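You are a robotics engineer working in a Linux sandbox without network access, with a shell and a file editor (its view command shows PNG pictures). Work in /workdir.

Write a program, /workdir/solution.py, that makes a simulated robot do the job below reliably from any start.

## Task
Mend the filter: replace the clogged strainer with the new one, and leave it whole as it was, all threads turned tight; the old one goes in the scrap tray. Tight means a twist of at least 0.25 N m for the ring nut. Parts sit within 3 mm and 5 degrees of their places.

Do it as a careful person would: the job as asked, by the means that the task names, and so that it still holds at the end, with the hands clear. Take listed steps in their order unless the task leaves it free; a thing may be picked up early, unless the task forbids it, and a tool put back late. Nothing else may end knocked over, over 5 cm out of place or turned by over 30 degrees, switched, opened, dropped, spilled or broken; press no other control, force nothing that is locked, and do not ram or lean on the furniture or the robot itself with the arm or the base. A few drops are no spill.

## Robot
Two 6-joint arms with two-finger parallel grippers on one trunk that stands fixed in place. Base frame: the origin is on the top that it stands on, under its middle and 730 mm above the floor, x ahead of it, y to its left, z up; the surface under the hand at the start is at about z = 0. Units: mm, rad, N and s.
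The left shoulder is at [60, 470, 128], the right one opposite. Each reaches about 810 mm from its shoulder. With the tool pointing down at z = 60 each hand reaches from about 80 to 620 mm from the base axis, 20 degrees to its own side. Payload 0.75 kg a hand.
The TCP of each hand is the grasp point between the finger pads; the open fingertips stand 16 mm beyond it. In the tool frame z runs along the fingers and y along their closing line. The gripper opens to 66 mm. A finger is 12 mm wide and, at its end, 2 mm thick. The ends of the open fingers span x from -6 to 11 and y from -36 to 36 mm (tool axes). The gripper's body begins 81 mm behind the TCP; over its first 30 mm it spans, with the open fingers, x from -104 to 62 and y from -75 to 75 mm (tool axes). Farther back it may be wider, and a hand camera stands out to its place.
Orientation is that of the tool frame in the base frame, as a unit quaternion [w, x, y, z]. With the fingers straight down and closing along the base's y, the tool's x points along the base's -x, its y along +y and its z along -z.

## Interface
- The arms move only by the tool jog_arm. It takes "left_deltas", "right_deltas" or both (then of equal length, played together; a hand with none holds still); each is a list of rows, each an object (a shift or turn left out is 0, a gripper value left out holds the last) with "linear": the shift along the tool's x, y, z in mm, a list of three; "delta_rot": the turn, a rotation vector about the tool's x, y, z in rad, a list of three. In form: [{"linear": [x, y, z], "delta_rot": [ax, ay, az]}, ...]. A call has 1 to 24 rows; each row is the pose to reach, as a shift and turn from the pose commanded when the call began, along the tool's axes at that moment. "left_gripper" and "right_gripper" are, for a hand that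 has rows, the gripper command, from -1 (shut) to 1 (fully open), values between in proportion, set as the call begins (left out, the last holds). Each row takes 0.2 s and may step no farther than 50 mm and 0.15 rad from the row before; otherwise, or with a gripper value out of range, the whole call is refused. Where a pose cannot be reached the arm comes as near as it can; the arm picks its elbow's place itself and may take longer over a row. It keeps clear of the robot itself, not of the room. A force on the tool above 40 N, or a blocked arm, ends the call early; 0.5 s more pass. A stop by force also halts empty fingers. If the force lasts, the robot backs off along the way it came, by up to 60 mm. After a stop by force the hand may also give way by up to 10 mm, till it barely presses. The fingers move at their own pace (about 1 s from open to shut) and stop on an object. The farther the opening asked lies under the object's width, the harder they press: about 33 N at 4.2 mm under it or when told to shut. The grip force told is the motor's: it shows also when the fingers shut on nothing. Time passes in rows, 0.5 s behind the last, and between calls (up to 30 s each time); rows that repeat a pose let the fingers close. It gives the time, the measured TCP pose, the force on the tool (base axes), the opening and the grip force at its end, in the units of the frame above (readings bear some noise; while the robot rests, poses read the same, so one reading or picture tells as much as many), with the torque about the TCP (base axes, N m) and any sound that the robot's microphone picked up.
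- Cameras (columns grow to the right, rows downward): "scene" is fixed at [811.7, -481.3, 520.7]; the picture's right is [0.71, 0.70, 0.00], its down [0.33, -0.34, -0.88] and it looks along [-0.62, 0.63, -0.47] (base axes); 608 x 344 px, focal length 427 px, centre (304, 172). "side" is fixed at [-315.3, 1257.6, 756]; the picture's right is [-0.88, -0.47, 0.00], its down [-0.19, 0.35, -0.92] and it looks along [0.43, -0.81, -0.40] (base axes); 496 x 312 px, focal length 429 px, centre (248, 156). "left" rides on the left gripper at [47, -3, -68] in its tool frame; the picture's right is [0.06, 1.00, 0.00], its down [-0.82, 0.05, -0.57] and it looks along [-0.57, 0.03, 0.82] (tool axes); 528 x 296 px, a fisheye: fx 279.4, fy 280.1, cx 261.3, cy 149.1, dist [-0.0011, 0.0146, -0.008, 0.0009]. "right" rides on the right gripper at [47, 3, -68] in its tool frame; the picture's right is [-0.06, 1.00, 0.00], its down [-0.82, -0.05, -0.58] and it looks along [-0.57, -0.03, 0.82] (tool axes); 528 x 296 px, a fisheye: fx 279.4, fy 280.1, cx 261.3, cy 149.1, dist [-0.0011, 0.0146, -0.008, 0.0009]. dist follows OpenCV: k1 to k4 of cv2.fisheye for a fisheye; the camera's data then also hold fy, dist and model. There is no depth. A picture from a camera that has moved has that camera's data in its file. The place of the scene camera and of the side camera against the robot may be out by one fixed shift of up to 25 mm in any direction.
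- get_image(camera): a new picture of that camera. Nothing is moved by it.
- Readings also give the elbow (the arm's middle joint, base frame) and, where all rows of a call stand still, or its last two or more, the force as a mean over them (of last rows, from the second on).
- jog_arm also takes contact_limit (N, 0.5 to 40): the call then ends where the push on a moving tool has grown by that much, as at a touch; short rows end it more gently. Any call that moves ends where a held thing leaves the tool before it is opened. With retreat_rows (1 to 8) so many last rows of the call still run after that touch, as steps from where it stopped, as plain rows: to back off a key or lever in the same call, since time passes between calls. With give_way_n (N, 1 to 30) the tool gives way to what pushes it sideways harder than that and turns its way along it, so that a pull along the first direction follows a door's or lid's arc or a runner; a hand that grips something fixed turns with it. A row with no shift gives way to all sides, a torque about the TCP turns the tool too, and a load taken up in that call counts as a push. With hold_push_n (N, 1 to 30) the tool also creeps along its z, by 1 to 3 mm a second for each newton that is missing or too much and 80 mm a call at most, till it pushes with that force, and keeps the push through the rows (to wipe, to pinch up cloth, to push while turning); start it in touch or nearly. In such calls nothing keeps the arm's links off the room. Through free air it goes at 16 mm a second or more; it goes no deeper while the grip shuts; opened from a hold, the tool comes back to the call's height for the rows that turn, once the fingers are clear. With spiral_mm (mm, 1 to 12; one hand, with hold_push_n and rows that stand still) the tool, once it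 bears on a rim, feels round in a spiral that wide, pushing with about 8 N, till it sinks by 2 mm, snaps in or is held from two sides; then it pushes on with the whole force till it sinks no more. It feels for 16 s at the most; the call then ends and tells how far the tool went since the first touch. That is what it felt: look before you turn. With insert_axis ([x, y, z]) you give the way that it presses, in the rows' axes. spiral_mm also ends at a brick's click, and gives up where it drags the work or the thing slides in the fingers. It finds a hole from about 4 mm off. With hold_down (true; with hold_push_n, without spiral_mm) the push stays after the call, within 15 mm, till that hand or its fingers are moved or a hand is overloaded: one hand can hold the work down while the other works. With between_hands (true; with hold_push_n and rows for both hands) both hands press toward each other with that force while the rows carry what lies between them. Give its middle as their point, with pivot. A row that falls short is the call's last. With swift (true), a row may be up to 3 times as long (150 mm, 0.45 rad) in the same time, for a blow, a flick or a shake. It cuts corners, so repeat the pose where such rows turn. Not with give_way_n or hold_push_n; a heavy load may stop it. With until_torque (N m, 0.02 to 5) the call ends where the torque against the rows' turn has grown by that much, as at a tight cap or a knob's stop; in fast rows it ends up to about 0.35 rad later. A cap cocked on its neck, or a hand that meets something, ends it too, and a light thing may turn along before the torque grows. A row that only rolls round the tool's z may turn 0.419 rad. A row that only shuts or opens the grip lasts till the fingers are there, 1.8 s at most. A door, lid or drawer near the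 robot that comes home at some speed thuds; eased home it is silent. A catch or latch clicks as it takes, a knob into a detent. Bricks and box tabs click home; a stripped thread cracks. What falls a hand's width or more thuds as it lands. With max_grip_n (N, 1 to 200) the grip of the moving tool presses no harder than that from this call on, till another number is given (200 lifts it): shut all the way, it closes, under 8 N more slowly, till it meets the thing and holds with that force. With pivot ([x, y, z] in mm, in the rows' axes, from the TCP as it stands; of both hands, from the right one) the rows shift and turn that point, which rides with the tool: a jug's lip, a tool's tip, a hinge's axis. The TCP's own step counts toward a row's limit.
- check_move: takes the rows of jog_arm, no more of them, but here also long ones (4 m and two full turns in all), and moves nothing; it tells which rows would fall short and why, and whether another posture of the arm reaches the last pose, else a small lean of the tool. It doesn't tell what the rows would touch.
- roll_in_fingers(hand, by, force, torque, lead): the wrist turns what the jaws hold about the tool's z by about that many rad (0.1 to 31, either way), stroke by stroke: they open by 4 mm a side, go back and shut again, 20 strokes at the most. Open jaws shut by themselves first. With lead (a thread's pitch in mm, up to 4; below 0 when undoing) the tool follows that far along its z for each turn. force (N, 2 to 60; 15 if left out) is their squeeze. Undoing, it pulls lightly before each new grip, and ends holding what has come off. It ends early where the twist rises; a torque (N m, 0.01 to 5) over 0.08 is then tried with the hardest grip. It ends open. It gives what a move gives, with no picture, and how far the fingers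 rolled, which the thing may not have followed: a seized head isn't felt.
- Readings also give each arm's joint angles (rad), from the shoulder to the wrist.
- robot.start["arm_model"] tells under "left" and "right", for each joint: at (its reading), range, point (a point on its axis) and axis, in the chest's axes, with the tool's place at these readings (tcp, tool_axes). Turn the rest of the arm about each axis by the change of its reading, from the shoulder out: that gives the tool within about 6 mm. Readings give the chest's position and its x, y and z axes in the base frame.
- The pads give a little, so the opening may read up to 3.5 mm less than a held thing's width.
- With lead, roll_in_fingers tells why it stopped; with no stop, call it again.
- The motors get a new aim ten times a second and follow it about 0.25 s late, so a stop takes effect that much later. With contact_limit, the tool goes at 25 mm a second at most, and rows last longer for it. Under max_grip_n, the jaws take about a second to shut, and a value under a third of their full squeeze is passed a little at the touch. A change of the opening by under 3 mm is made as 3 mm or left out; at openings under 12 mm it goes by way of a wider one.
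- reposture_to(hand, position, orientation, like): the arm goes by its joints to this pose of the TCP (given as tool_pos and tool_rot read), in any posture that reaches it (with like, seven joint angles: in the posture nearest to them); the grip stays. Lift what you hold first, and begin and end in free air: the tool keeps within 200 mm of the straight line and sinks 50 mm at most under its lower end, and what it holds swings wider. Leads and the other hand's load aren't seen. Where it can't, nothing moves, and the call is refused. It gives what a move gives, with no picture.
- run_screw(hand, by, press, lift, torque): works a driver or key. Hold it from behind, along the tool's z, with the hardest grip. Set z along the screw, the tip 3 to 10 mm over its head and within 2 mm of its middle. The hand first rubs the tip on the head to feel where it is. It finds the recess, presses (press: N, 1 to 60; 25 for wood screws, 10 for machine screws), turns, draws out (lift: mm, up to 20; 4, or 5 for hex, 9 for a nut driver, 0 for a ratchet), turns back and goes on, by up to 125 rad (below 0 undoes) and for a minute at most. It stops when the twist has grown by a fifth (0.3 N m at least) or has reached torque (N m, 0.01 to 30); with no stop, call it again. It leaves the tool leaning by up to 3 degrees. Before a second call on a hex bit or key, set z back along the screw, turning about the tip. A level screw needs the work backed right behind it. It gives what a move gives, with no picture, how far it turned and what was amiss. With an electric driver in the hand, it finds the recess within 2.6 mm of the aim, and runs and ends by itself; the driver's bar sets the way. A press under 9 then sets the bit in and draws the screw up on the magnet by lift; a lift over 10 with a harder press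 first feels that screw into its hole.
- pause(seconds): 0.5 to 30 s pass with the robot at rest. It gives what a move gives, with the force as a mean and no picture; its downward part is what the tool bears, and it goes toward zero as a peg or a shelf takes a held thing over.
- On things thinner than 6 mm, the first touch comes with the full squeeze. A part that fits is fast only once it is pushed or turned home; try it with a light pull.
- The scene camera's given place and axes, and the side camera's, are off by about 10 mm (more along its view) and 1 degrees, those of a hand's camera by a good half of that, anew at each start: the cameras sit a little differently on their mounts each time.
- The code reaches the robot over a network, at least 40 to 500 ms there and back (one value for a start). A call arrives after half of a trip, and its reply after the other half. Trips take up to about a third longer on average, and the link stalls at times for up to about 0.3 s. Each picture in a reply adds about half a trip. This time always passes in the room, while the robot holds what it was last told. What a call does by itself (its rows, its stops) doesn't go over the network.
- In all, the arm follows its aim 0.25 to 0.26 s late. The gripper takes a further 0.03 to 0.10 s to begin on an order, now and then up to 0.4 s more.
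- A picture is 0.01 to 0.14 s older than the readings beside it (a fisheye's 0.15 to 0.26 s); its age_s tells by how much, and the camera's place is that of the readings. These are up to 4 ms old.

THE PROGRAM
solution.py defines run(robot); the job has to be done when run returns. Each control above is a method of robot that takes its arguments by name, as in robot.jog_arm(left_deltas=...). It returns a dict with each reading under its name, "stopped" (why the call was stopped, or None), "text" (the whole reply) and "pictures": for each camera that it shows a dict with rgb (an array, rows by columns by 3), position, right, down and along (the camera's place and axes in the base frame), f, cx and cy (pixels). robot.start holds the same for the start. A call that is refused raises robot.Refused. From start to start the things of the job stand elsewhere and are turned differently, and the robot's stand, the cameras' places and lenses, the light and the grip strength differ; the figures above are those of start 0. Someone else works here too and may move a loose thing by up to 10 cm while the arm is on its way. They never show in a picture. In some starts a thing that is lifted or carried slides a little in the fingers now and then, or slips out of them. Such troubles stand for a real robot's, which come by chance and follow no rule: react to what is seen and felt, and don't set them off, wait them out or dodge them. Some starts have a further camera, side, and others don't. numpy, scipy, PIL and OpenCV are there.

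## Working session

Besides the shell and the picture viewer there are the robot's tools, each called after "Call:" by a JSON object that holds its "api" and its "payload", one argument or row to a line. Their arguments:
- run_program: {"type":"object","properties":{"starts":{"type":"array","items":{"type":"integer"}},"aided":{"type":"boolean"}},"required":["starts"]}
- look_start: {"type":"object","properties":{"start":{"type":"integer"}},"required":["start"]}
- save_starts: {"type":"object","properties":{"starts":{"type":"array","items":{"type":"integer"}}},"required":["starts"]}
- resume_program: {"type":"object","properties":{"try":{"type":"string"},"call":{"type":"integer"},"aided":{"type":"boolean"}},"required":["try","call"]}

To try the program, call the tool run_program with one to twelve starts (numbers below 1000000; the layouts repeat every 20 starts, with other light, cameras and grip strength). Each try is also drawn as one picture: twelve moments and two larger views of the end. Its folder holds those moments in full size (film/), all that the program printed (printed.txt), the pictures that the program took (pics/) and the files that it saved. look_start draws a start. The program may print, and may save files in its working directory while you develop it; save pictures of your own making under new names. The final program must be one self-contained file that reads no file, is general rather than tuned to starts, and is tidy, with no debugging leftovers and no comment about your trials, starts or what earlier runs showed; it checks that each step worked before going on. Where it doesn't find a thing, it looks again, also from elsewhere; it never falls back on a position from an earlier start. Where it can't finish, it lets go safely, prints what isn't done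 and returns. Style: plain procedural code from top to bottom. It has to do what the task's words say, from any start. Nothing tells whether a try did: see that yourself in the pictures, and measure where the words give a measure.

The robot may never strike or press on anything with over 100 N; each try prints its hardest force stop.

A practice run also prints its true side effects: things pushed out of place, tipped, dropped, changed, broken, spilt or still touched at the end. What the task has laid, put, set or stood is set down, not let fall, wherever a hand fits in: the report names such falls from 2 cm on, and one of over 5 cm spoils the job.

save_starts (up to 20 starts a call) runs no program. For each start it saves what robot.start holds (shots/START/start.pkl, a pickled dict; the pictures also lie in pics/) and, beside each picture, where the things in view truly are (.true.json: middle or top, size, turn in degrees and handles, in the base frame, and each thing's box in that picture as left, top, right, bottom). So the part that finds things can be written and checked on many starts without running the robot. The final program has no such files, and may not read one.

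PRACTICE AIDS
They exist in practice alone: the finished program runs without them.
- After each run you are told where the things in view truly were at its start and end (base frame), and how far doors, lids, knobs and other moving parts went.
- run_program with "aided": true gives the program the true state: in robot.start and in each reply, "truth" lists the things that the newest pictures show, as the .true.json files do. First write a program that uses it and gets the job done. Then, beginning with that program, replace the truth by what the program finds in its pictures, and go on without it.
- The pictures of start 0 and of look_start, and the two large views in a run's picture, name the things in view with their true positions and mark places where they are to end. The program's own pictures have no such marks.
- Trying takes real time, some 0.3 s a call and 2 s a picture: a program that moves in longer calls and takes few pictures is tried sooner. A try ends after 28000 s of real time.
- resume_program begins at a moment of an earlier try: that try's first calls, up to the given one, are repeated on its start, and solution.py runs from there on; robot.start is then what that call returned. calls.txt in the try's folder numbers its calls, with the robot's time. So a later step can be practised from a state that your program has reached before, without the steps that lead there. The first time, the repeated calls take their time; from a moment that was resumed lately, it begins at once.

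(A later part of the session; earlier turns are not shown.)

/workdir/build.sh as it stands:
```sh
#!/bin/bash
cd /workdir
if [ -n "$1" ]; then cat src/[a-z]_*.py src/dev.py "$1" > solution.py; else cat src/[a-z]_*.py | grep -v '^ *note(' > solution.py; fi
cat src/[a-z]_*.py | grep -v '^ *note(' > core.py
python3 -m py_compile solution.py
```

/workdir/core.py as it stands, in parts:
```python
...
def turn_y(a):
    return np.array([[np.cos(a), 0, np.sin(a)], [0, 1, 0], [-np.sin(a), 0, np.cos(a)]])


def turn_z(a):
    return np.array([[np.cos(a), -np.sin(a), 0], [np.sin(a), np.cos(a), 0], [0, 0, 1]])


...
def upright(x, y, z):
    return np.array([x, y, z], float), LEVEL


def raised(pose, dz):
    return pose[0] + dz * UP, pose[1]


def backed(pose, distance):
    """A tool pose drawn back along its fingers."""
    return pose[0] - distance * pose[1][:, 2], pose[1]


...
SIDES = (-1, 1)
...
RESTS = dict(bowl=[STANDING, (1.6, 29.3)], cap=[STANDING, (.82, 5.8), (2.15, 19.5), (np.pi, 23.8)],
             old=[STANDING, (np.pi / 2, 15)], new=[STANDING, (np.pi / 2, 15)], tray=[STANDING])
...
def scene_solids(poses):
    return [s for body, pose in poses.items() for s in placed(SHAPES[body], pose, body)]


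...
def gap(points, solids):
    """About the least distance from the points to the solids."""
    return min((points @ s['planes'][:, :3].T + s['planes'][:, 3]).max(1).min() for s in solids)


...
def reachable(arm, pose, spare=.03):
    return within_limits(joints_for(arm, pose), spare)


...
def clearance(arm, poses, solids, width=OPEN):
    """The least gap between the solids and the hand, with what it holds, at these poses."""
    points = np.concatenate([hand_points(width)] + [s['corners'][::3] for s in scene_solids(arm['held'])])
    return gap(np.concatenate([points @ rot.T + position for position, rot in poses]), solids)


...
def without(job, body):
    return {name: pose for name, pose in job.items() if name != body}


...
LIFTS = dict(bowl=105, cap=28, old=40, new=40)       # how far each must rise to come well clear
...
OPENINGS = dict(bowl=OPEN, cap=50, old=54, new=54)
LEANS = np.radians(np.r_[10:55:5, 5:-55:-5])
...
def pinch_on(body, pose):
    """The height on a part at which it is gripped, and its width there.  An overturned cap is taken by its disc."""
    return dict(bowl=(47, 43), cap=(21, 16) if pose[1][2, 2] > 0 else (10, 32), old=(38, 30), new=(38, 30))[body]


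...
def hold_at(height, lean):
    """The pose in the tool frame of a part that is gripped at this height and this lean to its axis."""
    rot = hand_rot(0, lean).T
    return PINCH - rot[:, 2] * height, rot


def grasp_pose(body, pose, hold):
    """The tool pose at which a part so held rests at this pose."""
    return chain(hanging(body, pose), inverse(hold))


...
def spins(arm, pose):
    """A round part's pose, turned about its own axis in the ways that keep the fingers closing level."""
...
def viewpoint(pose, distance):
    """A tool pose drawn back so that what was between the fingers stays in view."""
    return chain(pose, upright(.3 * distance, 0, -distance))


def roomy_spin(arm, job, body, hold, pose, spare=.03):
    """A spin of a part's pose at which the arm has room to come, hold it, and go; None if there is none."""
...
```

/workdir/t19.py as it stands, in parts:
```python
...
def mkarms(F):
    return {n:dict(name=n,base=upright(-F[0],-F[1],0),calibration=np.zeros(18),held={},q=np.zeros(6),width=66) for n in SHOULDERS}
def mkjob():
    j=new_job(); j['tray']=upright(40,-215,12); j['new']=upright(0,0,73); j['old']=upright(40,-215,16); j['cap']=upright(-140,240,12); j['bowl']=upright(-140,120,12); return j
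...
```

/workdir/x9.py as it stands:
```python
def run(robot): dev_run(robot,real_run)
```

```bash
cd /workdir; cat > t35.py <<'E'
from t19 import *
rng=np.random.default_rng(int(sys.argv[1])); body=sys.argv[2]; k=int(sys.argv[3]); C=collections.Counter()
for i in range(80):
    F=(rng.choice([275,325,375]),rng.choice([-80,-30,20,70])); arms=mkarms(F); job=mkjob()
    if F[1]<0: job['cap']=upright(-140,-40,12); job['bowl']=upright(-100,-160,12)
    while True:
        xy=rng.normal((-30,20),(80,110)); tilt,h=RESTS[body][k]; az=rng.uniform(-np.pi,np.pi)
        job[body]=(np.r_[xy,12+h],turn_z(az)@turn_y(tilt))
        g=gap(np.concatenate([s['corners'] for s in scene_solids({body:job[body]})]),scene_solids(without(without(job,body),'board')))
        if g>2 and -190<xy[0]<140 and abs(xy[1])<290: break
    pose=job[body]; floors=scene_solids(dict(board=job['board'])); best=(-99,None); reach=False
    ok=False
    for lean in LEANS:
        for arm in arms.values():
            for side in SIDES:
                hold=hold_at(pinch_on(body,pose)[0],lean+side*tilt)
                if roomy_spin(arm,job,body,hold,pose,.07): ok=True; break
                for spin in spins(arm,pose):
                    grasp=grasp_pose(body,spin,hold); lift=LIFTS[body]
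                    poses=[grasp,raised(grasp,lift),backed(grasp,lift),viewpoint(grasp,lift+20)]
                    if all(reachable(arm,p,.07) for p in poses) and clearance(arm,poses,floors)>1.5:
                        reach=True
                        c=min((clearance(arm,poses,scene_solids({n:job[n]}),OPENINGS[body]),n) for n in job if n not in('board',body))
                        best=max(best,c,key=lambda t:t[0])
            if ok: break
        if ok: break
    C['ok' if ok else best[1] if reach else 'reach']+=1
    if not ok: print(F[0],F[1],xy.round(),round(az,1),'gap %.0f'%g,'%.0f'%best[0],best[1])
print(body,k,C)
E
(python3 t35.py 1 new 1 > o1.txt & python3 t35.py 2 bowl 1 > o2.txt; wait); cat o1.txt o2.txt
```

```text
275 -80 [  92. -148.] -0.8 gap 3 -1 tray
375 -30 [-114.  -79.] -0.7 gap 11 1 bowl
275 -30 [-86. -60.] -2.6 gap 19 2 cap
375 20 [-103.   68.] -3.0 gap 17 -2 bowl
325 70 [  3. 116.] -2.8 gap 5 2 head
375 70 [ -46. -166.] 0.9 gap 10 0 tray
325 -30 [ -31. -147.] 2.5 gap 9 -6 bowl
325 -30 [  82. -143.] 2.9 gap 7 -1 tray
275 70 [-89. 118.] -1.8 gap 7 -1 bowl
375 -80 [ -57. -137.] -1.7 gap 2 -14 bowl
new 1 Counter({'ok': 70, 'bowl': 5, 'tray': 3, 'cap': 1, 'head': 1})
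275 70 [ -20. -119.] -1.9 gap 10 2 tray
275 20 [ 78. -38.] 0.8 gap 13 -5 new
bowl 1 Counter({'ok': 78, 'tray': 1, 'new': 1})
```

```bash
cd /workdir; ./build.sh x9.py; rm -rf src_v3; cp -r src src_v3
```

```text
(no output)
```

Call:
{"api": "run_program", "payload": {
  "starts": [92,93,94,95,96,97,98,99,100,101,102,103],
  "aided": true
}}

```text
start 92: the program ran to its end; ended at 573 s after 431 calls; force stops 0; side effects: none; picture: runs/031_start92/film.png
truly, at the start (base frame, mm): strainer middle [409.0, 159.0, 40.0], turned 155.0 degrees; swirl cap middle [325.0, 70.0, 132.0], turned -90.0 degrees; filter bowl middle [325.0, 70.0, 109.0], turned -90.0 degrees; ring nut middle [325.0, 70.0, 67.0], turned -90.0 degrees; clogged strainer middle [325.0, 70.0, 101.0], turned -90.0 degrees; scrap tray top [365.0, -145.0, 16.0], turned -90.0 degrees; filter head middle [325.0, 70.0, 49.0], turned -90.0 degrees; water filter job board middle [305.0, 70.0, 10.0], turned -90.0 degrees; scrap tray middle [365.0, -145.0, 26.0], turned -90.0 degrees; leaflet middle [587.0, 70.0, 133.0], turned -90.0 degrees
truly, at the end (base frame, mm): strainer middle [325.0, 70.0, 101.0], turned 140.0 degrees; swirl cap middle [324.0, 69.0, 132.0], turned -73.0 degrees; filter bowl middle [325.0, 70.0, 109.0], turned -91.0 degrees; ring nut middle [325.0, 70.0, 67.0], turned -100.0 degrees; clogged strainer middle [366.0, -145.0, 44.0], turned -91.0 degrees; scrap tray top [365.0, -145.0, 16.0], turned -90.0 degrees; scrap tray middle [365.0, -145.0, 26.0], turned -90.0 degrees; filter head middle [325.0, 70.0, 49.0], turned -90.0 degrees; water filter job board middle [305.0, 70.0, 10.0], turned -90.0 degrees
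6 carries; #420 tight True 0.65 M0.55 in 20.00

start 93: the program ran to its end; ended at 721 s after 452 calls; force stops 0; side effects: none; picture: runs/031_start93/film.png
truly, at the start (base frame, mm): strainer middle [338.0, 242.0, 40.0], turned -152.0 degrees; swirl cap middle [275.0, 20.0, 132.0], turned -90.0 degrees; filter bowl middle [275.0, 20.0, 109.0], turned -90.0 degrees; ring nut middle [275.0, 20.0, 67.0], turned -90.0 degrees; clogged strainer middle [275.0, 20.0, 101.0], turned -90.0 degrees; scrap tray top [315.0, -195.0, 16.0], turned -90.0 degrees; scrap tray middle [315.0, -195.0, 26.0], turned -90.0 degrees; filter head middle [275.0, 20.0, 49.0], turned -90.0 degrees; leaflet middle [537.0, 20.0, 133.0], turned -90.0 degrees; water filter job board middle [255.0, 20.0, 10.0], turned -90.0 degrees
truly, at the end (base frame, mm): strainer middle [275.0, 19.0, 101.0], turned -177.0 degrees; swirl cap middle [275.0, 18.0, 132.0], turned -91.0 degrees; filter bowl middle [275.0, 19.0, 109.0], turned -93.0 degrees; ring nut middle [275.0, 19.0, 67.0], turned -124.0 degrees; clogged strainer middle [317.0, -196.0, 44.0], turned -111.0 degrees; scrap tray top [315.0, -194.0, 16.0], turned -90.0 degrees; scrap tray middle [315.0, -194.0, 26.0], turned -90.0 degrees; filter head middle [275.0, 19.0, 49.0], turned -90.0 degrees; water filter job board middle [255.0, 20.0, 10.0], turned -90.0 degrees
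6 carries; #441 tight True 0.59 M0.53 in 21.16

start 94: the program ran to its end; ended at 606 s after 434 calls; force stops 0; side effects: none; picture: runs/031_start94/film.png
truly, at the start (base frame, mm): strainer middle [457.0, 68.0, 40.0], turned -71.0 degrees; swirl cap middle [375.0, 70.0, 132.0], turned -90.0 degrees; filter bowl middle [375.0, 70.0, 109.0], turned -90.0 degrees; ring nut middle [375.0, 70.0, 67.0], turned -90.0 degrees; clogged strainer middle [375.0, 70.0, 101.0], turned -90.0 degrees; scrap tray top [415.0, -145.0, 16.0], turned -90.0 degrees; filter head middle [375.0, 70.0, 49.0], turned -90.0 degrees; scrap tray middle [415.0, -145.0, 26.0], turned -90.0 degrees; water filter job board middle [355.0, 70.0, 10.0], turned -90.0 degrees; leaflet middle [637.0, 70.0, 133.0], turned -90.0 degrees
truly, at the end (base frame, mm): strainer middle [375.0, 70.0, 101.0], turned -77.0 degrees; swirl cap middle [375.0, 69.0, 132.0], turned -89.0 degrees; filter bowl middle [375.0, 70.0, 109.0], turned -93.0 degrees; ring nut middle [375.0, 70.0, 67.0], turned -94.0 degrees; clogged strainer middle [415.0, -143.0, 44.0], turned -90.0 degrees; scrap tray top [415.0, -145.0, 16.0], turned -90.0 degrees; scrap tray middle [415.0, -145.0, 26.0], turned -90.0 degrees; filter head middle [375.0, 70.0, 49.0], turned -90.0 degrees; water filter job board middle [355.0, 70.0, 10.0], turned -90.0 degrees
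6 carries; #423 tight True 0.57 M0.51 in 19.85

start 95: the program ran to its end; ended at 593 s after 437 calls; force stops 0; side effects: none; picture: runs/031_start95/film.png
truly, at the start (base frame, mm): strainer middle [321.0, 186.0, 40.0], turned 142.0 degrees; swirl cap middle [275.0, -30.0, 132.0], turned -90.0 degrees; filter bowl middle [275.0, -30.0, 109.0], turned -90.0 degrees; ring nut middle [275.0, -30.0, 67.0], turned -90.0 degrees; clogged strainer middle [275.0, -30.0, 101.0], turned -90.0 degrees; scrap tray top [315.0, -245.0, 16.0], turned -90.0 degrees; scrap tray middle [315.0, -245.0, 26.0], turned -90.0 degrees; filter head middle [275.0, -30.0, 49.0], turned -90.0 degrees; water filter job board middle [255.0, -30.0, 10.0], turned -90.0 degrees; leaflet middle [541.0, -37.0, 133.0], turned -91.0 degrees
truly, at the end (base frame, mm): strainer middle [275.0, -30.0, 101.0], turned 124.0 degrees; swirl cap middle [275.0, -30.0, 132.0], turned -89.0 degrees; filter bowl middle [274.0, -31.0, 109.0], turned -91.0 degrees; ring nut middle [274.0, -31.0, 67.0], turned -95.0 degrees; clogged strainer middle [316.0, -244.0, 44.0], turned -114.0 degrees; scrap tray top [315.0, -245.0, 16.0], turned -90.0 degrees; scrap tray middle [315.0, -245.0, 26.0], turned -90.0 degrees; filter head middle [274.0, -31.0, 49.0], turned -90.0 degrees; water filter job board middle [255.0, -30.0, 10.0], turned -90.0 degrees
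6 carries; #426 tight True 0.59 M0.59 in 20.18

start 96: the program ran to its end; ended at 693 s after 474 calls; force stops 0; side effects: none; picture: runs/031_start96/film.png
truly, at the start (base frame, mm): strainer middle [339.0, 51.0, 40.0], turned -77.0 degrees; swirl cap middle [325.0, -80.0, 132.0], turned -90.0 degrees; filter bowl middle [325.0, -80.0, 109.0], turned -90.0 degrees; ring nut middle [325.0, -80.0, 67.0], turned -90.0 degrees; clogged strainer middle [325.0, -80.0, 101.0], turned -90.0 degrees; scrap tray top [365.0, -295.0, 16.0], turned -90.0 degrees; filter head middle [325.0, -80.0, 49.0], turned -90.0 degrees; scrap tray middle [365.0, -295.0, 26.0], turned -90.0 degrees; water filter job board middle [305.0, -80.0, 10.0], turned -90.0 degrees; leaflet middle [587.0, -67.0, 133.0], turned -90.0 degrees
truly, at the end (base frame, mm): strainer middle [325.0, -80.0, 101.0], turned -84.0 degrees; swirl cap middle [325.0, -81.0, 132.0], turned -91.0 degrees; filter bowl middle [325.0, -80.0, 109.0], turned -81.0 degrees; ring nut middle [325.0, -80.0, 67.0], turned -45.0 degrees; clogged strainer middle [367.0, -294.0, 44.0], turned -115.0 degrees; scrap tray top [365.0, -295.0, 16.0], turned -90.0 degrees; scrap tray middle [365.0, -295.0, 26.0], turned -90.0 degrees; filter head middle [325.0, -80.0, 49.0], turned -90.0 degrees; water filter job board middle [305.0, -80.0, 10.0], turned -90.0 degrees
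6 carries; #300 slid bowl [-0.1  1.0 -4.1]; #302 slid bowl [-1.0 -1.4  4.1]; #465 tight True 0.59 M0.59 in 21.09

start 97: the program ran to its end; ended at 766 s after 479 calls; force stops 0; side effects: none; picture: runs/031_start97/film.png
truly, at the start (base frame, mm): strainer middle [362.0, 46.0, 40.0], turned -165.0 degrees; swirl cap middle [275.0, 20.0, 132.0], turned -90.0 degrees; filter bowl middle [275.0, 20.0, 109.0], turned -90.0 degrees; ring nut middle [275.0, 20.0, 67.0], turned -90.0 degrees; clogged strainer middle [275.0, 20.0, 101.0], turned -90.0 degrees; scrap tray top [315.0, -195.0, 16.0], turned -90.0 degrees; filter head middle [275.0, 20.0, 49.0], turned -90.0 degrees; scrap tray middle [315.0, -195.0, 26.0], turned -90.0 degrees; water filter job board middle [255.0, 20.0, 10.0], turned -90.0 degrees; leaflet middle [541.0, 25.0, 133.0], turned -90.0 degrees
truly, at the end (base frame, mm): strainer middle [275.0, 20.0, 101.0], turned -173.0 degrees; swirl cap middle [275.0, 20.0, 132.0], turned -94.0 degrees; filter bowl middle [275.0, 21.0, 109.0], turned -83.0 degrees; ring nut middle [275.0, 21.0, 67.0], turned -99.0 degrees; clogged strainer middle [316.0, -194.0, 44.0], turned -111.0 degrees; scrap tray top [315.0, -195.0, 16.0], turned -90.0 degrees; scrap tray middle [315.0, -195.0, 26.0], turned -90.0 degrees; filter head middle [275.0, 21.0, 49.0], turned -90.0 degrees; water filter job board middle [255.0, 20.0, 10.0], turned -90.0 degrees
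6 carries; #124 slid bowl [ -0.2  -0.0 -22.9]; #468 tight True 0.59 M0.52 in 21.19

start 98: the program ran to its end; ended at 608 s after 450 calls; force stops 0; side effects: none; picture: runs/031_start98/film.png
truly, at the start (base frame, mm): strainer middle [363.0, 287.0, 40.0], turned -174.0 degrees; swirl cap middle [375.0, 70.0, 132.0], turned -90.0 degrees; filter bowl middle [375.0, 70.0, 109.0], turned -90.0 degrees; ring nut middle [375.0, 70.0, 67.0], turned -90.0 degrees; clogged strainer middle [375.0, 70.0, 101.0], turned -90.0 degrees; scrap tray top [415.0, -145.0, 16.0], turned -90.0 degrees; filter head middle [375.0, 70.0, 49.0], turned -90.0 degrees; water filter job board middle [355.0, 70.0, 10.0], turned -90.0 degrees; scrap tray middle [415.0, -145.0, 26.0], turned -90.0 degrees; leaflet middle [637.0, 70.0, 133.0], turned -90.0 degrees
truly, at the end (base frame, mm): strainer middle [376.0, 70.0, 101.0], turned 166.0 degrees; swirl cap middle [376.0, 70.0, 132.0], turned -88.0 degrees; filter bowl middle [375.0, 71.0, 109.0], turned -94.0 degrees; ring nut middle [375.0, 70.0, 67.0], turned -108.0 degrees; clogged strainer middle [415.0, -144.0, 44.0], turned -90.0 degrees; scrap tray top [415.0, -145.0, 16.0], turned -90.0 degrees; scrap tray middle [415.0, -145.0, 26.0], turned -90.0 degrees; filter head middle [375.0, 70.0, 49.0], turned -90.0 degrees; water filter job board middle [355.0, 70.0, 10.0], turned -90.0 degrees
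6 carries; #439 tight True 0.62 M0.52 in 21.06

start 99: the program ran to its end; ended at 626 s after 498 calls; force stops 0; side effects: none; picture: runs/031_start99/film.png
truly, at the start (base frame, mm): strainer middle [324.0, 131.0, 40.0], turned -177.0 degrees; swirl cap middle [375.0, -30.0, 132.0], turned -90.0 degrees; filter bowl middle [375.0, -30.0, 109.0], turned -90.0 degrees; ring nut middle [375.0, -30.0, 67.0], turned -90.0 degrees; clogged strainer middle [375.0, -30.0, 101.0], turned -90.0 degrees; scrap tray top [415.0, -245.0, 16.0], turned -90.0 degrees; filter head middle [375.0, -30.0, 49.0], turned -90.0 degrees; water filter job board middle [355.0, -30.0, 10.0], turned -90.0 degrees; scrap tray middle [415.0, -245.0, 26.0], turned -90.0 degrees; leaflet middle [639.0, -36.0, 133.0], turned -90.0 degrees
truly, at the end (base frame, mm): strainer middle [375.0, -30.0, 101.0], turned 175.0 degrees; swirl cap middle [376.0, -30.0, 132.0], turned -92.0 degrees; filter bowl middle [374.0, -31.0, 109.0], turned -90.0 degrees; ring nut middle [375.0, -30.0, 67.0], turned -100.0 degrees; clogged strainer middle [417.0, -244.0, 44.0], turned -71.0 degrees; scrap tray top [415.0, -245.0, 16.0], turned -90.0 degrees; scrap tray middle [415.0, -245.0, 26.0], turned -90.0 degrees; filter head middle [375.0, -30.0, 49.0], turned -90.0 degrees; water filter job board middle [355.0, -30.0, 10.0], turned -90.0 degrees
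7 carries; #216 MOVED new [-51.0 161.0] [-107.0  194.0] since 215; #217 nopick new; #221 found new 2; #487 tight True 0.63 M0.51 in 23.13

start 100: the program ran to its end; ended at 627 s after 507 calls; force stops 0; side effects: none; picture: runs/031_start100/film.png
truly, at the start (base frame, mm): strainer middle [297.0, 187.0, 40.0], turned -54.0 degrees; swirl cap middle [375.0, 20.0, 132.0], turned -90.0 degrees; filter bowl middle [375.0, 20.0, 109.0], turned -90.0 degrees; ring nut middle [375.0, 20.0, 67.0], turned -90.0 degrees; clogged strainer middle [375.0, 20.0, 101.0], turned -90.0 degrees; scrap tray top [415.0, -195.0, 16.0], turned -90.0 degrees; filter head middle [375.0, 20.0, 49.0], turned -90.0 degrees; scrap tray middle [415.0, -195.0, 26.0], turned -90.0 degrees; water filter job board middle [355.0, 20.0, 10.0], turned -90.0 degrees; leaflet middle [637.0, 20.0, 133.0], turned -90.0 degrees
truly, at the end (base frame, mm): strainer middle [376.0, 19.0, 101.0], turned -61.0 degrees; swirl cap middle [376.0, 19.0, 132.0], turned -89.0 degrees; filter bowl middle [375.0, 20.0, 109.0], turned -92.0 degrees; ring nut middle [375.0, 20.0, 67.0], turned -93.0 degrees; clogged strainer middle [417.0, -195.0, 44.0], turned -109.0 degrees; scrap tray top [415.0, -195.0, 16.0], turned -90.0 degrees; scrap tray middle [415.0, -195.0, 26.0], turned -90.0 degrees; filter head middle [375.0, 20.0, 49.0], turned -90.0 degrees; water filter job board middle [355.0, 20.0, 10.0], turned -90.0 degrees
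7 carries; #277 MOVED cap [ 61.0 159.0] [  6.0 202.0] since 276; #278 nopick cap; #282 found cap 2; #496 tight True 0.63 M0.55 in 21.95

start 101: the program ran to its end; ended at 628 s after 448 calls; force stops 0; side effects: none; picture: runs/031_start101/film.png
truly, at the start (base frame, mm): strainer middle [368.0, -5.0, 40.0], turned -143.0 degrees; swirl cap middle [275.0, -30.0, 132.0], turned -90.0 degrees; filter bowl middle [275.0, -30.0, 109.0], turned -90.0 degrees; ring nut middle [275.0, -30.0, 67.0], turned -90.0 degrees; clogged strainer middle [275.0, -30.0, 101.0], turned -90.0 degrees; scrap tray top [315.0, -245.0, 16.0], turned -90.0 degrees; filter head middle [275.0, -30.0, 49.0], turned -90.0 degrees; water filter job board middle [255.0, -30.0, 10.0], turned -90.0 degrees; scrap tray middle [315.0, -245.0, 26.0], turned -90.0 degrees; leaflet middle [537.0, -30.0, 133.0], turned -90.0 degrees
truly, at the end (base frame, mm): strainer middle [276.0, -30.0, 101.0], turned -135.0 degrees; swirl cap middle [276.0, -29.0, 132.0], turned -90.0 degrees; filter bowl middle [275.0, -30.0, 109.0], turned -91.0 degrees; ring nut middle [275.0, -30.0, 67.0], turned -107.0 degrees; clogged strainer middle [316.0, -244.0, 44.0], turned -96.0 degrees; scrap tray top [315.0, -245.0, 16.0], turned -90.0 degrees; scrap tray middle [315.0, -245.0, 26.0], turned -90.0 degrees; filter head middle [275.0, -30.0, 49.0], turned -90.0 degrees; water filter job board middle [255.0, -30.0, 10.0], turned -90.0 degrees
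6 carries; #439 tight True 0.63 M0.57 in 21.64

start 102: the program ran to its end; ended at 670 s after 461 calls; force stops 0; side effects: none; picture: runs/031_start102/film.png
truly, at the start (base frame, mm): strainer middle [296.0, 11.0, 40.0], turned -52.0 degrees; swirl cap middle [375.0, 70.0, 132.0], turned -90.0 degrees; filter bowl middle [375.0, 70.0, 109.0], turned -90.0 degrees; ring nut middle [375.0, 70.0, 67.0], turned -90.0 degrees; clogged strainer middle [375.0, 70.0, 101.0], turned -90.0 degrees; scrap tray top [415.0, -145.0, 16.0], turned -90.0 degrees; filter head middle [375.0, 70.0, 49.0], turned -90.0 degrees; scrap tray middle [415.0, -145.0, 26.0], turned -90.0 degrees; water filter job board middle [355.0, 70.0, 10.0], turned -90.0 degrees; leaflet middle [637.0, 70.0, 133.0], turned -90.0 degrees
truly, at the end (base frame, mm): strainer middle [375.0, 70.0, 101.0], turned -40.0 degrees; swirl cap middle [376.0, 70.0, 132.0], turned -102.0 degrees; filter bowl middle [375.0, 71.0, 109.0], turned -93.0 degrees; ring nut middle [375.0, 70.0, 67.0], turned -112.0 degrees; clogged strainer middle [417.0, -141.0, 44.0], turned -90.0 degrees; scrap tray top [415.0, -145.0, 16.0], turned -90.0 degrees; scrap tray middle [415.0, -145.0, 26.0], turned -90.0 degrees; filter head middle [375.0, 70.0, 49.0], turned -90.0 degrees; water filter job board middle [355.0, 70.0, 10.0], turned -90.0 degrees
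7 carries; #248 MOVED cap [-20.0 159.0] [ 79.0 165.0] since 247; #249 nopick cap; #253 found cap 2; #450 tight True 0.64 M0.56 in 20.88

start 103: the program ran to its end; ended at 710 s after 500 calls; force stops 0; side effects: none; picture: runs/031_start103/film.png
truly, at the start (base frame, mm): strainer middle [299.0, 14.0, 40.0], turned -103.0 degrees; swirl cap middle [375.0, 70.0, 132.0], turned -90.0 degrees; filter bowl middle [375.0, 70.0, 109.0], turned -90.0 degrees; ring nut middle [375.0, 70.0, 67.0], turned -90.0 degrees; clogged strainer middle [375.0, 70.0, 101.0], turned -90.0 degrees; scrap tray top [415.0, -145.0, 16.0], turned -90.0 degrees; scrap tray middle [415.0, -145.0, 26.0], turned -90.0 degrees; filter head middle [375.0, 70.0, 49.0], turned -90.0 degrees; water filter job board middle [355.0, 70.0, 10.0], turned -90.0 degrees; leaflet middle [637.0, 70.0, 133.0], turned -90.0 degrees
truly, at the end (base frame, mm): strainer middle [376.0, 70.0, 101.0], turned -92.0 degrees; swirl cap middle [376.0, 70.0, 132.0], turned -72.0 degrees; filter bowl middle [376.0, 70.0, 109.0], turned -91.0 degrees; ring nut middle [375.0, 70.0, 67.0], turned -109.0 degrees; clogged strainer middle [417.0, -143.0, 44.0], turned -90.0 degrees; scrap tray top [415.0, -145.0, 16.0], turned -90.0 degrees; scrap tray middle [415.0, -145.0, 26.0], turned -90.0 degrees; filter head middle [375.0, 70.0, 49.0], turned -90.0 degrees; water filter job board middle [355.0, 70.0, 10.0], turned -90.0 degrees
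6 carries; #489 tight True 0.60 M0.58 in 21.56
```

```bash
cd /workdir && cat build.sh && wc -l src/*.py
```

```text
#!/bin/bash
cd /workdir
if [ -n "$1" ]; then cat src/[a-z]_*.py src/dev.py "$1" > solution.py; else cat src/[a-z]_*.py | grep -v '^ *note(' > solution.py; fi
cat src/[a-z]_*.py | grep -v '^ *note(' > core.py
python3 -m py_compile solution.py
  129 src/a_geom.py
  103 src/b_model.py
  248 src/c_vision.py
  277 src/d_arm.py
  125 src/dev.py
  129 src/e_find.py
  284 src/f_carry.py
  136 src/g_nut.py
   71 src/h_run.py
 1502 total
```

```bash
cd /workdir && cat src/a_geom.py src/b_model.py
```

```text
"""Replace the clogged strainer of the water filter.

All work is planned in the job frame: its origin is on the table under the filter's axis, x points to the
leaflet, y along the pipe.  The arms' readings are off by millimetres and degrees, so each arm is calibrated
on the way by matching a model of the job to the pictures of its hand camera.  Units: mm, rad, N, s.
"""
import cv2
import numpy as np
from scipy.ndimage import map_coordinates
from scipy.spatial import ConvexHull
from scipy.spatial.transform import Rotation


class Trouble(Exception):
    """A step did not work."""


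class Dropped(Trouble):
    """A held part has left the fingers."""


# ---------------------------------------------------------------- poses: pairs of position and rotation

UP = np.array([0., 0., 1.])
LEVEL = np.eye(3)


def turn(vector):
    return Rotation.from_rotvec(vector).as_matrix()


def turn_y(a):
    return np.array([[np.cos(a), 0, np.sin(a)], [0, 1, 0], [-np.sin(a), 0, np.cos(a)]])


def turn_z(a):
    return np.array([[np.cos(a), -np.sin(a), 0], [np.sin(a), np.cos(a), 0], [0, 0, 1]])


def rotvec(rot):
    return Rotation.from_matrix(rot).as_rotvec()


def norm(v):
    return np.linalg.norm(v, axis=-1)


def unit(v):
    return v / (norm(v)[..., None] + 1e-12)


def chain(a, b):
    return a[0] + a[1] @ b[0], a[1] @ b[1]


def inverse(a):
    return -a[1].T @ a[0], a[1].T


def nudged(pose, twist):
    return pose[0] + twist[:3], turn(twist[3:]) @ pose[1]


def difference(a, b):
    """The twist that nudges pose b to pose a."""
    return np.r_[a[0] - b[0], rotvec(a[1] @ b[1].T)]


def upright(x, y, z):
    return np.array([x, y, z], float), LEVEL


def raised(pose, dz):
    return pose[0] + dz * UP, pose[1]


def backed(pose, distance):
    """A tool pose drawn back along its fingers."""
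    return pose[0] - distance * pose[1][:, 2], pose[1]


def hand_rot(heading, lean=0.):
    """Fingers down and leaning towards the heading, closing level; the camera is on the side behind."""
    return turn_z(heading) @ turn_y(np.pi - lean)


# ---------------------------------------------------------------- convex solids

def solid(corners, stuff):
    corners = np.asarray(corners, float)
    hull = ConvexHull(corners)
    faces = hull.equations
    edges = [(tri[k - 1], tri[k - 2], i, j)
             for i, (tri, near) in enumerate(zip(hull.simplices, hull.neighbors))
             for k, j in enumerate(near) if j > i and faces[i, :3] @ faces[j, :3] < .99999]
    return dict(corners=corners, faces=faces, edges=np.array(edges), stuff=stuff,
                planes=np.unique(faces.round(5), axis=0))


def box(xs, ys, zs):
    return np.array([(x, y, z) for x in xs for y in ys for z in zs], float)


def drum(*profile, sides=40):
    """Corners of a body of revolution about z, from its (radius, height) pairs."""
    a = np.arange(sides) * 2 * np.pi / sides
    return np.concatenate([np.c_[r * np.cos(a), r * np.sin(a), np.full(sides, z)] for r, z in profile])


def placed(solids, pose, body):
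    def moved(planes):
        normals = planes[:, :3] @ pose[1].T
        return np.c_[normals, planes[:, 3] - normals @ pose[0]]
    return [dict(s, corners=s['corners'] @ pose[1].T + pose[0], faces=moved(s['faces']),
                 planes=moved(s['planes']), body=body) for s in solids]


def first_hit(origin, directions, solids):
    """For each ray, the index of the nearest solid that it meets (-1 for none) and the distance."""
    depth, index = np.full(len(directions), np.inf), np.full(len(directions), -1)
    for i, s in enumerate(solids):
        slope = directions @ s['planes'][:, :3].T
        t = -(s['planes'][:, :3] @ origin + s['planes'][:, 3]) / np.where(abs(slope) < 1e-12, 1e-12, slope)
        near = np.where(slope < 0, t, -np.inf).max(1)
        hit = (near < np.where(slope >= 0, t, np.inf).min(1)) & (near > 0) & (near < depth)
        depth[hit], index[hit] = near[hit], i
    return index, depth


# ---------------------------------------------------------------- the things of the job

BOARD_Z = 12.
SIDES = (-1, 1)
RIM = drum((11.8, 0), (15, 0), (11.8, 6.2), (15, 6.2), sides=48).reshape(4, 48, 3)  # is cut into convex wedges
SHAPES = {
    'board': [solid(box((-1500, 1500), (-1500, 1500), (-20, 0)), 'table'),
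              solid(box((-200, 160), (-310, 310), (0, BOARD_Z)), 'board')]
    + [solid(box((x * 45.9, x * 57.4), (y * 46.2, y * 75.4), (BOARD_Z, 19)), 'chock') for x in SIDES for y in SIDES]
    + [solid(box((-14.7, 14.7), (y * 81.25, y * 92.45), (BOARD_Z, 19)), 'chock') for y in SIDES],
    'leaflet': [solid([(x, y, z) for y in (-230, 230) for x, z in ((155, 0), (365, 0), (365, 270), (290, 270))], 'paper')],
    'head': [solid(box((-45.1, 45.1), (-80.1, 80.1), (BOARD_Z, 19.2)), 'plate'),
             solid(drum((11.9, -52), (11.9, 52), sides=24)[:, [0, 2, 1]] + 35.9 * UP, 'brass'),
             solid(drum((22, 19.2), (22, 52)), 'brass'), solid(drum((24.5, 52), (24.5, 66), (23.5, 67)), 'brass'),
             solid(drum((17, 67), (17, 71), (15, 73)), 'seal'), solid(drum((11, 73), (11, 82), (8, 85)), 'brass')]
    + [solid(drum((17.06, y * 50.9), (17.06, y * 65.9), sides=6)[:, [0, 2, 1]] + 35.9 * UP, 'brass') for y in SIDES]
    + [solid(box((-16.4, 16.4), (y * 32.6, y * 43.7), (19.2, 49.9)), 'steel') for y in SIDES],
    'tray': [solid(box((-60, 60), (-50, 50), (0, 4)), 'tray')]
    + [solid(box((side * 56, side * 60), (-50, 50), (4, 28)), 'tray') for side in SIDES]
    + [solid(box((-56, 56), (side * 46, side * 50), (4, 28)), 'tray') for side in SIDES],
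    'bowl': [solid(drum((28.5, 0), (29.1, 2), (29.1, 21)), 'nut'), solid(drum((21.5, 21), (21.5, 90), (18, 94)), 'glass')],
    'cap': [solid(drum((8, 0), (11, 3), (11, 8.6)), 'cap'), solid(drum((15.9, 8.6), (16, 11.2)), 'cap'),
            solid(drum((7.7, 11.2), (7.7, 23.8)), 'cap')],
    'old': [solid(drum((14.8, 0), (14.8, 55)), 'dirt')],
    'new': [solid(drum((14.5, 6.2), (14.5, 48.8)), 'mesh'), solid(drum((11.8, 6.1), (11.8, 48.9)), 'bore')]
    + [solid(RIM.take(range(k, k + 4), 1, mode='wrap').reshape(-1, 3) + z * UP, 'rim')
       for k in range(0, 48, 3) for z in (0, 48.8)],
}
# The bowl is handled together with its ring nut and has the nut's pose.
NAMES = dict(bowl='bowl', cap='swirl cap', old='clogged strainer', new='new strainer', tray='scrap tray')
SEATS = dict(bowl=63.7, cap=120., old=73., new=73.)
NUT_TIGHT_Z, PITCH = 57., 2.
# The tilts at which each thing can come to rest, with the height of its foot's middle over the floor then.
STANDING = (0, 0)
RESTS = dict(bowl=[STANDING, (1.6, 29.3)], cap=[STANDING, (.82, 5.8), (2.15, 19.5), (np.pi, 23.8)],
             old=[STANDING, (np.pi / 2, 15)], new=[STANDING, (np.pi / 2, 15)], tray=[STANDING])

# Brightness, redness and yellowness of each stuff in a picture scaled to the board's colour, and their spread.
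COLOURS = dict(table=(1.3, .26, .22), board=(1, 0, 0), plate=(.53, .04, -.03), chock=(.78, .31, .18),
               brass=(.66, .27, .37), steel=(.75, .05, -.03), nut=(.3, .04, 0), tray=(.55, .78, .04),
               seal=(.35, .03, -.02), cap=(.7, -.2, -.4), dirt=(.5, .3, .2), mesh=(1.05, .1, .02),
               rim=(1.3, .11, .02), bore=(.3, .04, .02), tint=(.68, -.07, -.04))
COLOUR_SPREAD = np.array([.22, .05, .09])

# Points of each loose thing that show one stuff from anywhere above.
MARKS = dict(bowl=dict(nut=drum((25.5, 17), (25, 6), sides=8), tint=drum((8, 45), (8, 60), (8, 75), sides=5)),
             cap=dict(cap=drum((13, 10), (5, 20), sides=8)),
             old=dict(dirt=drum((11, 6), (11, 20), (11, 35), (11, 49), sides=4)),
             new=dict(rim=drum((13.2, 55), sides=12), bore=drum((5, 55), sides=6), mesh=drum((9, 8), (9, 20), (9, 32), sides=4)),
             tray=dict(tray=box((-55, -20, 20, 55), (-45, 0, 45), (4, 24))))

# One finger in the tool frame, from its pad outwards: the edges that its camera sees, and what it hides.
FINGER_EDGES = np.array([[(9.07, -.05, 16), (-.86, -.05, 16)], [(15.69, 16.71, -18), (9.07, 1.53, 16)],
                         [(-.86, -.05, 16), (-23.39, 6.25, -45)]])
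FINGER = [[(10, -.6, 16.6), (-1.5, -.6, 16.6), (10, 2.5, 16.6), (20, 1, -27), (20, 24, -27), (-32, 7, -65),
           (-32, 30, -65), (18, 7, -65), (18, 30, -65)], box((9, 30), (3, 27), (-56, -31))]
FINGERS = {side: [solid(np.array(part) * (1, side, 1), 'finger') for part in FINGER] for side in SIDES}
MOUNTS = {'left': (np.array([46.96, -2.81, -68.14]), turn([-.4898, -.4611, 1.4592])),
          'right': (np.array([46.81, 2.87, -69.12]), turn([-.4683, -.4981, 1.5749]))}

# The whole filter's colours at some points; strainer and cap are seen through the bowl.
LANDMARKS = ([((0, 0, z), (.6, -.08, -.22)) for z in (131, 136, 141)] + [((0, 0, z), (.42, .14, .11)) for z in (98, 108)]
             + [((x * 16, y * 16, 70), COLOURS['nut']) for x in SIDES for y in SIDES]
             + [((x * 6, y * 58, 38), COLOURS['brass']) for x in SIDES for y in SIDES]
             + [((x * 36, y * d, 19), COLOURS['plate']) for x in SIDES for y in SIDES for d in (25, 70)]
             + [((x * a, y * b, BOARD_Z), COLOURS['board']) for x in SIDES for y in SIDES
                for a, b in ((65, 20), (70, 70), (35, 100))])


def finger_solids(tool, width):
    return [s for side in SIDES
            for s in placed(FINGERS[side], chain(tool, upright(0, side * width / 2, 0)), 'fingers')]


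def scene_solids(poses):
    return [s for body, pose in poses.items() for s in placed(SHAPES[body], pose, body)]


def hand_points(width):
    """Points all over the fingers, the camera and the underside of the gripper's body, in the tool frame."""
    finger = np.concatenate([np.linspace(a, b, 8) for a, b in (
        ((10, 0, 16), (20, 2, -40)), ((10, 3, 16), (24, 30, -40)), ((-2, 0, 16), (-32, 7, -65)),
        ((-2, 3, 16), (-32, 34, -65)))]) + (0, width / 2, 0)
    return np.r_[finger, finger * (1, -1, 1), box((35, 55, 75), (-25, -8, 8, 25), (-55,)),
                 box(np.linspace(-104, 62, 12), np.linspace(-75, 75, 11), (-81,)),
                 box((-104, 62), np.linspace(-75, 75, 11), (-115,))]


def gap(points, solids):
    """About the least distance from the points to the solids."""
    return min((points @ s['planes'][:, :3].T + s['planes'][:, 3]).max(1).min() for s in solids)


def on_floor(places, solids):
    """The points at these x and y on the table, or on the board, plate or tray that covers it there."""
    points = np.c_[places[:, :2], np.zeros(len(places))]
    for s in solids:
        top = s['corners'][:, 2].max()
        over = ((points * (1, 1, 0) + (top - 1) * UP) @ s['planes'][:, :3].T + s['planes'][:, 3]).max(1) < 0
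        points[over & (points[:, 2] < top) & (top < 20), 2] = top
    return points
```

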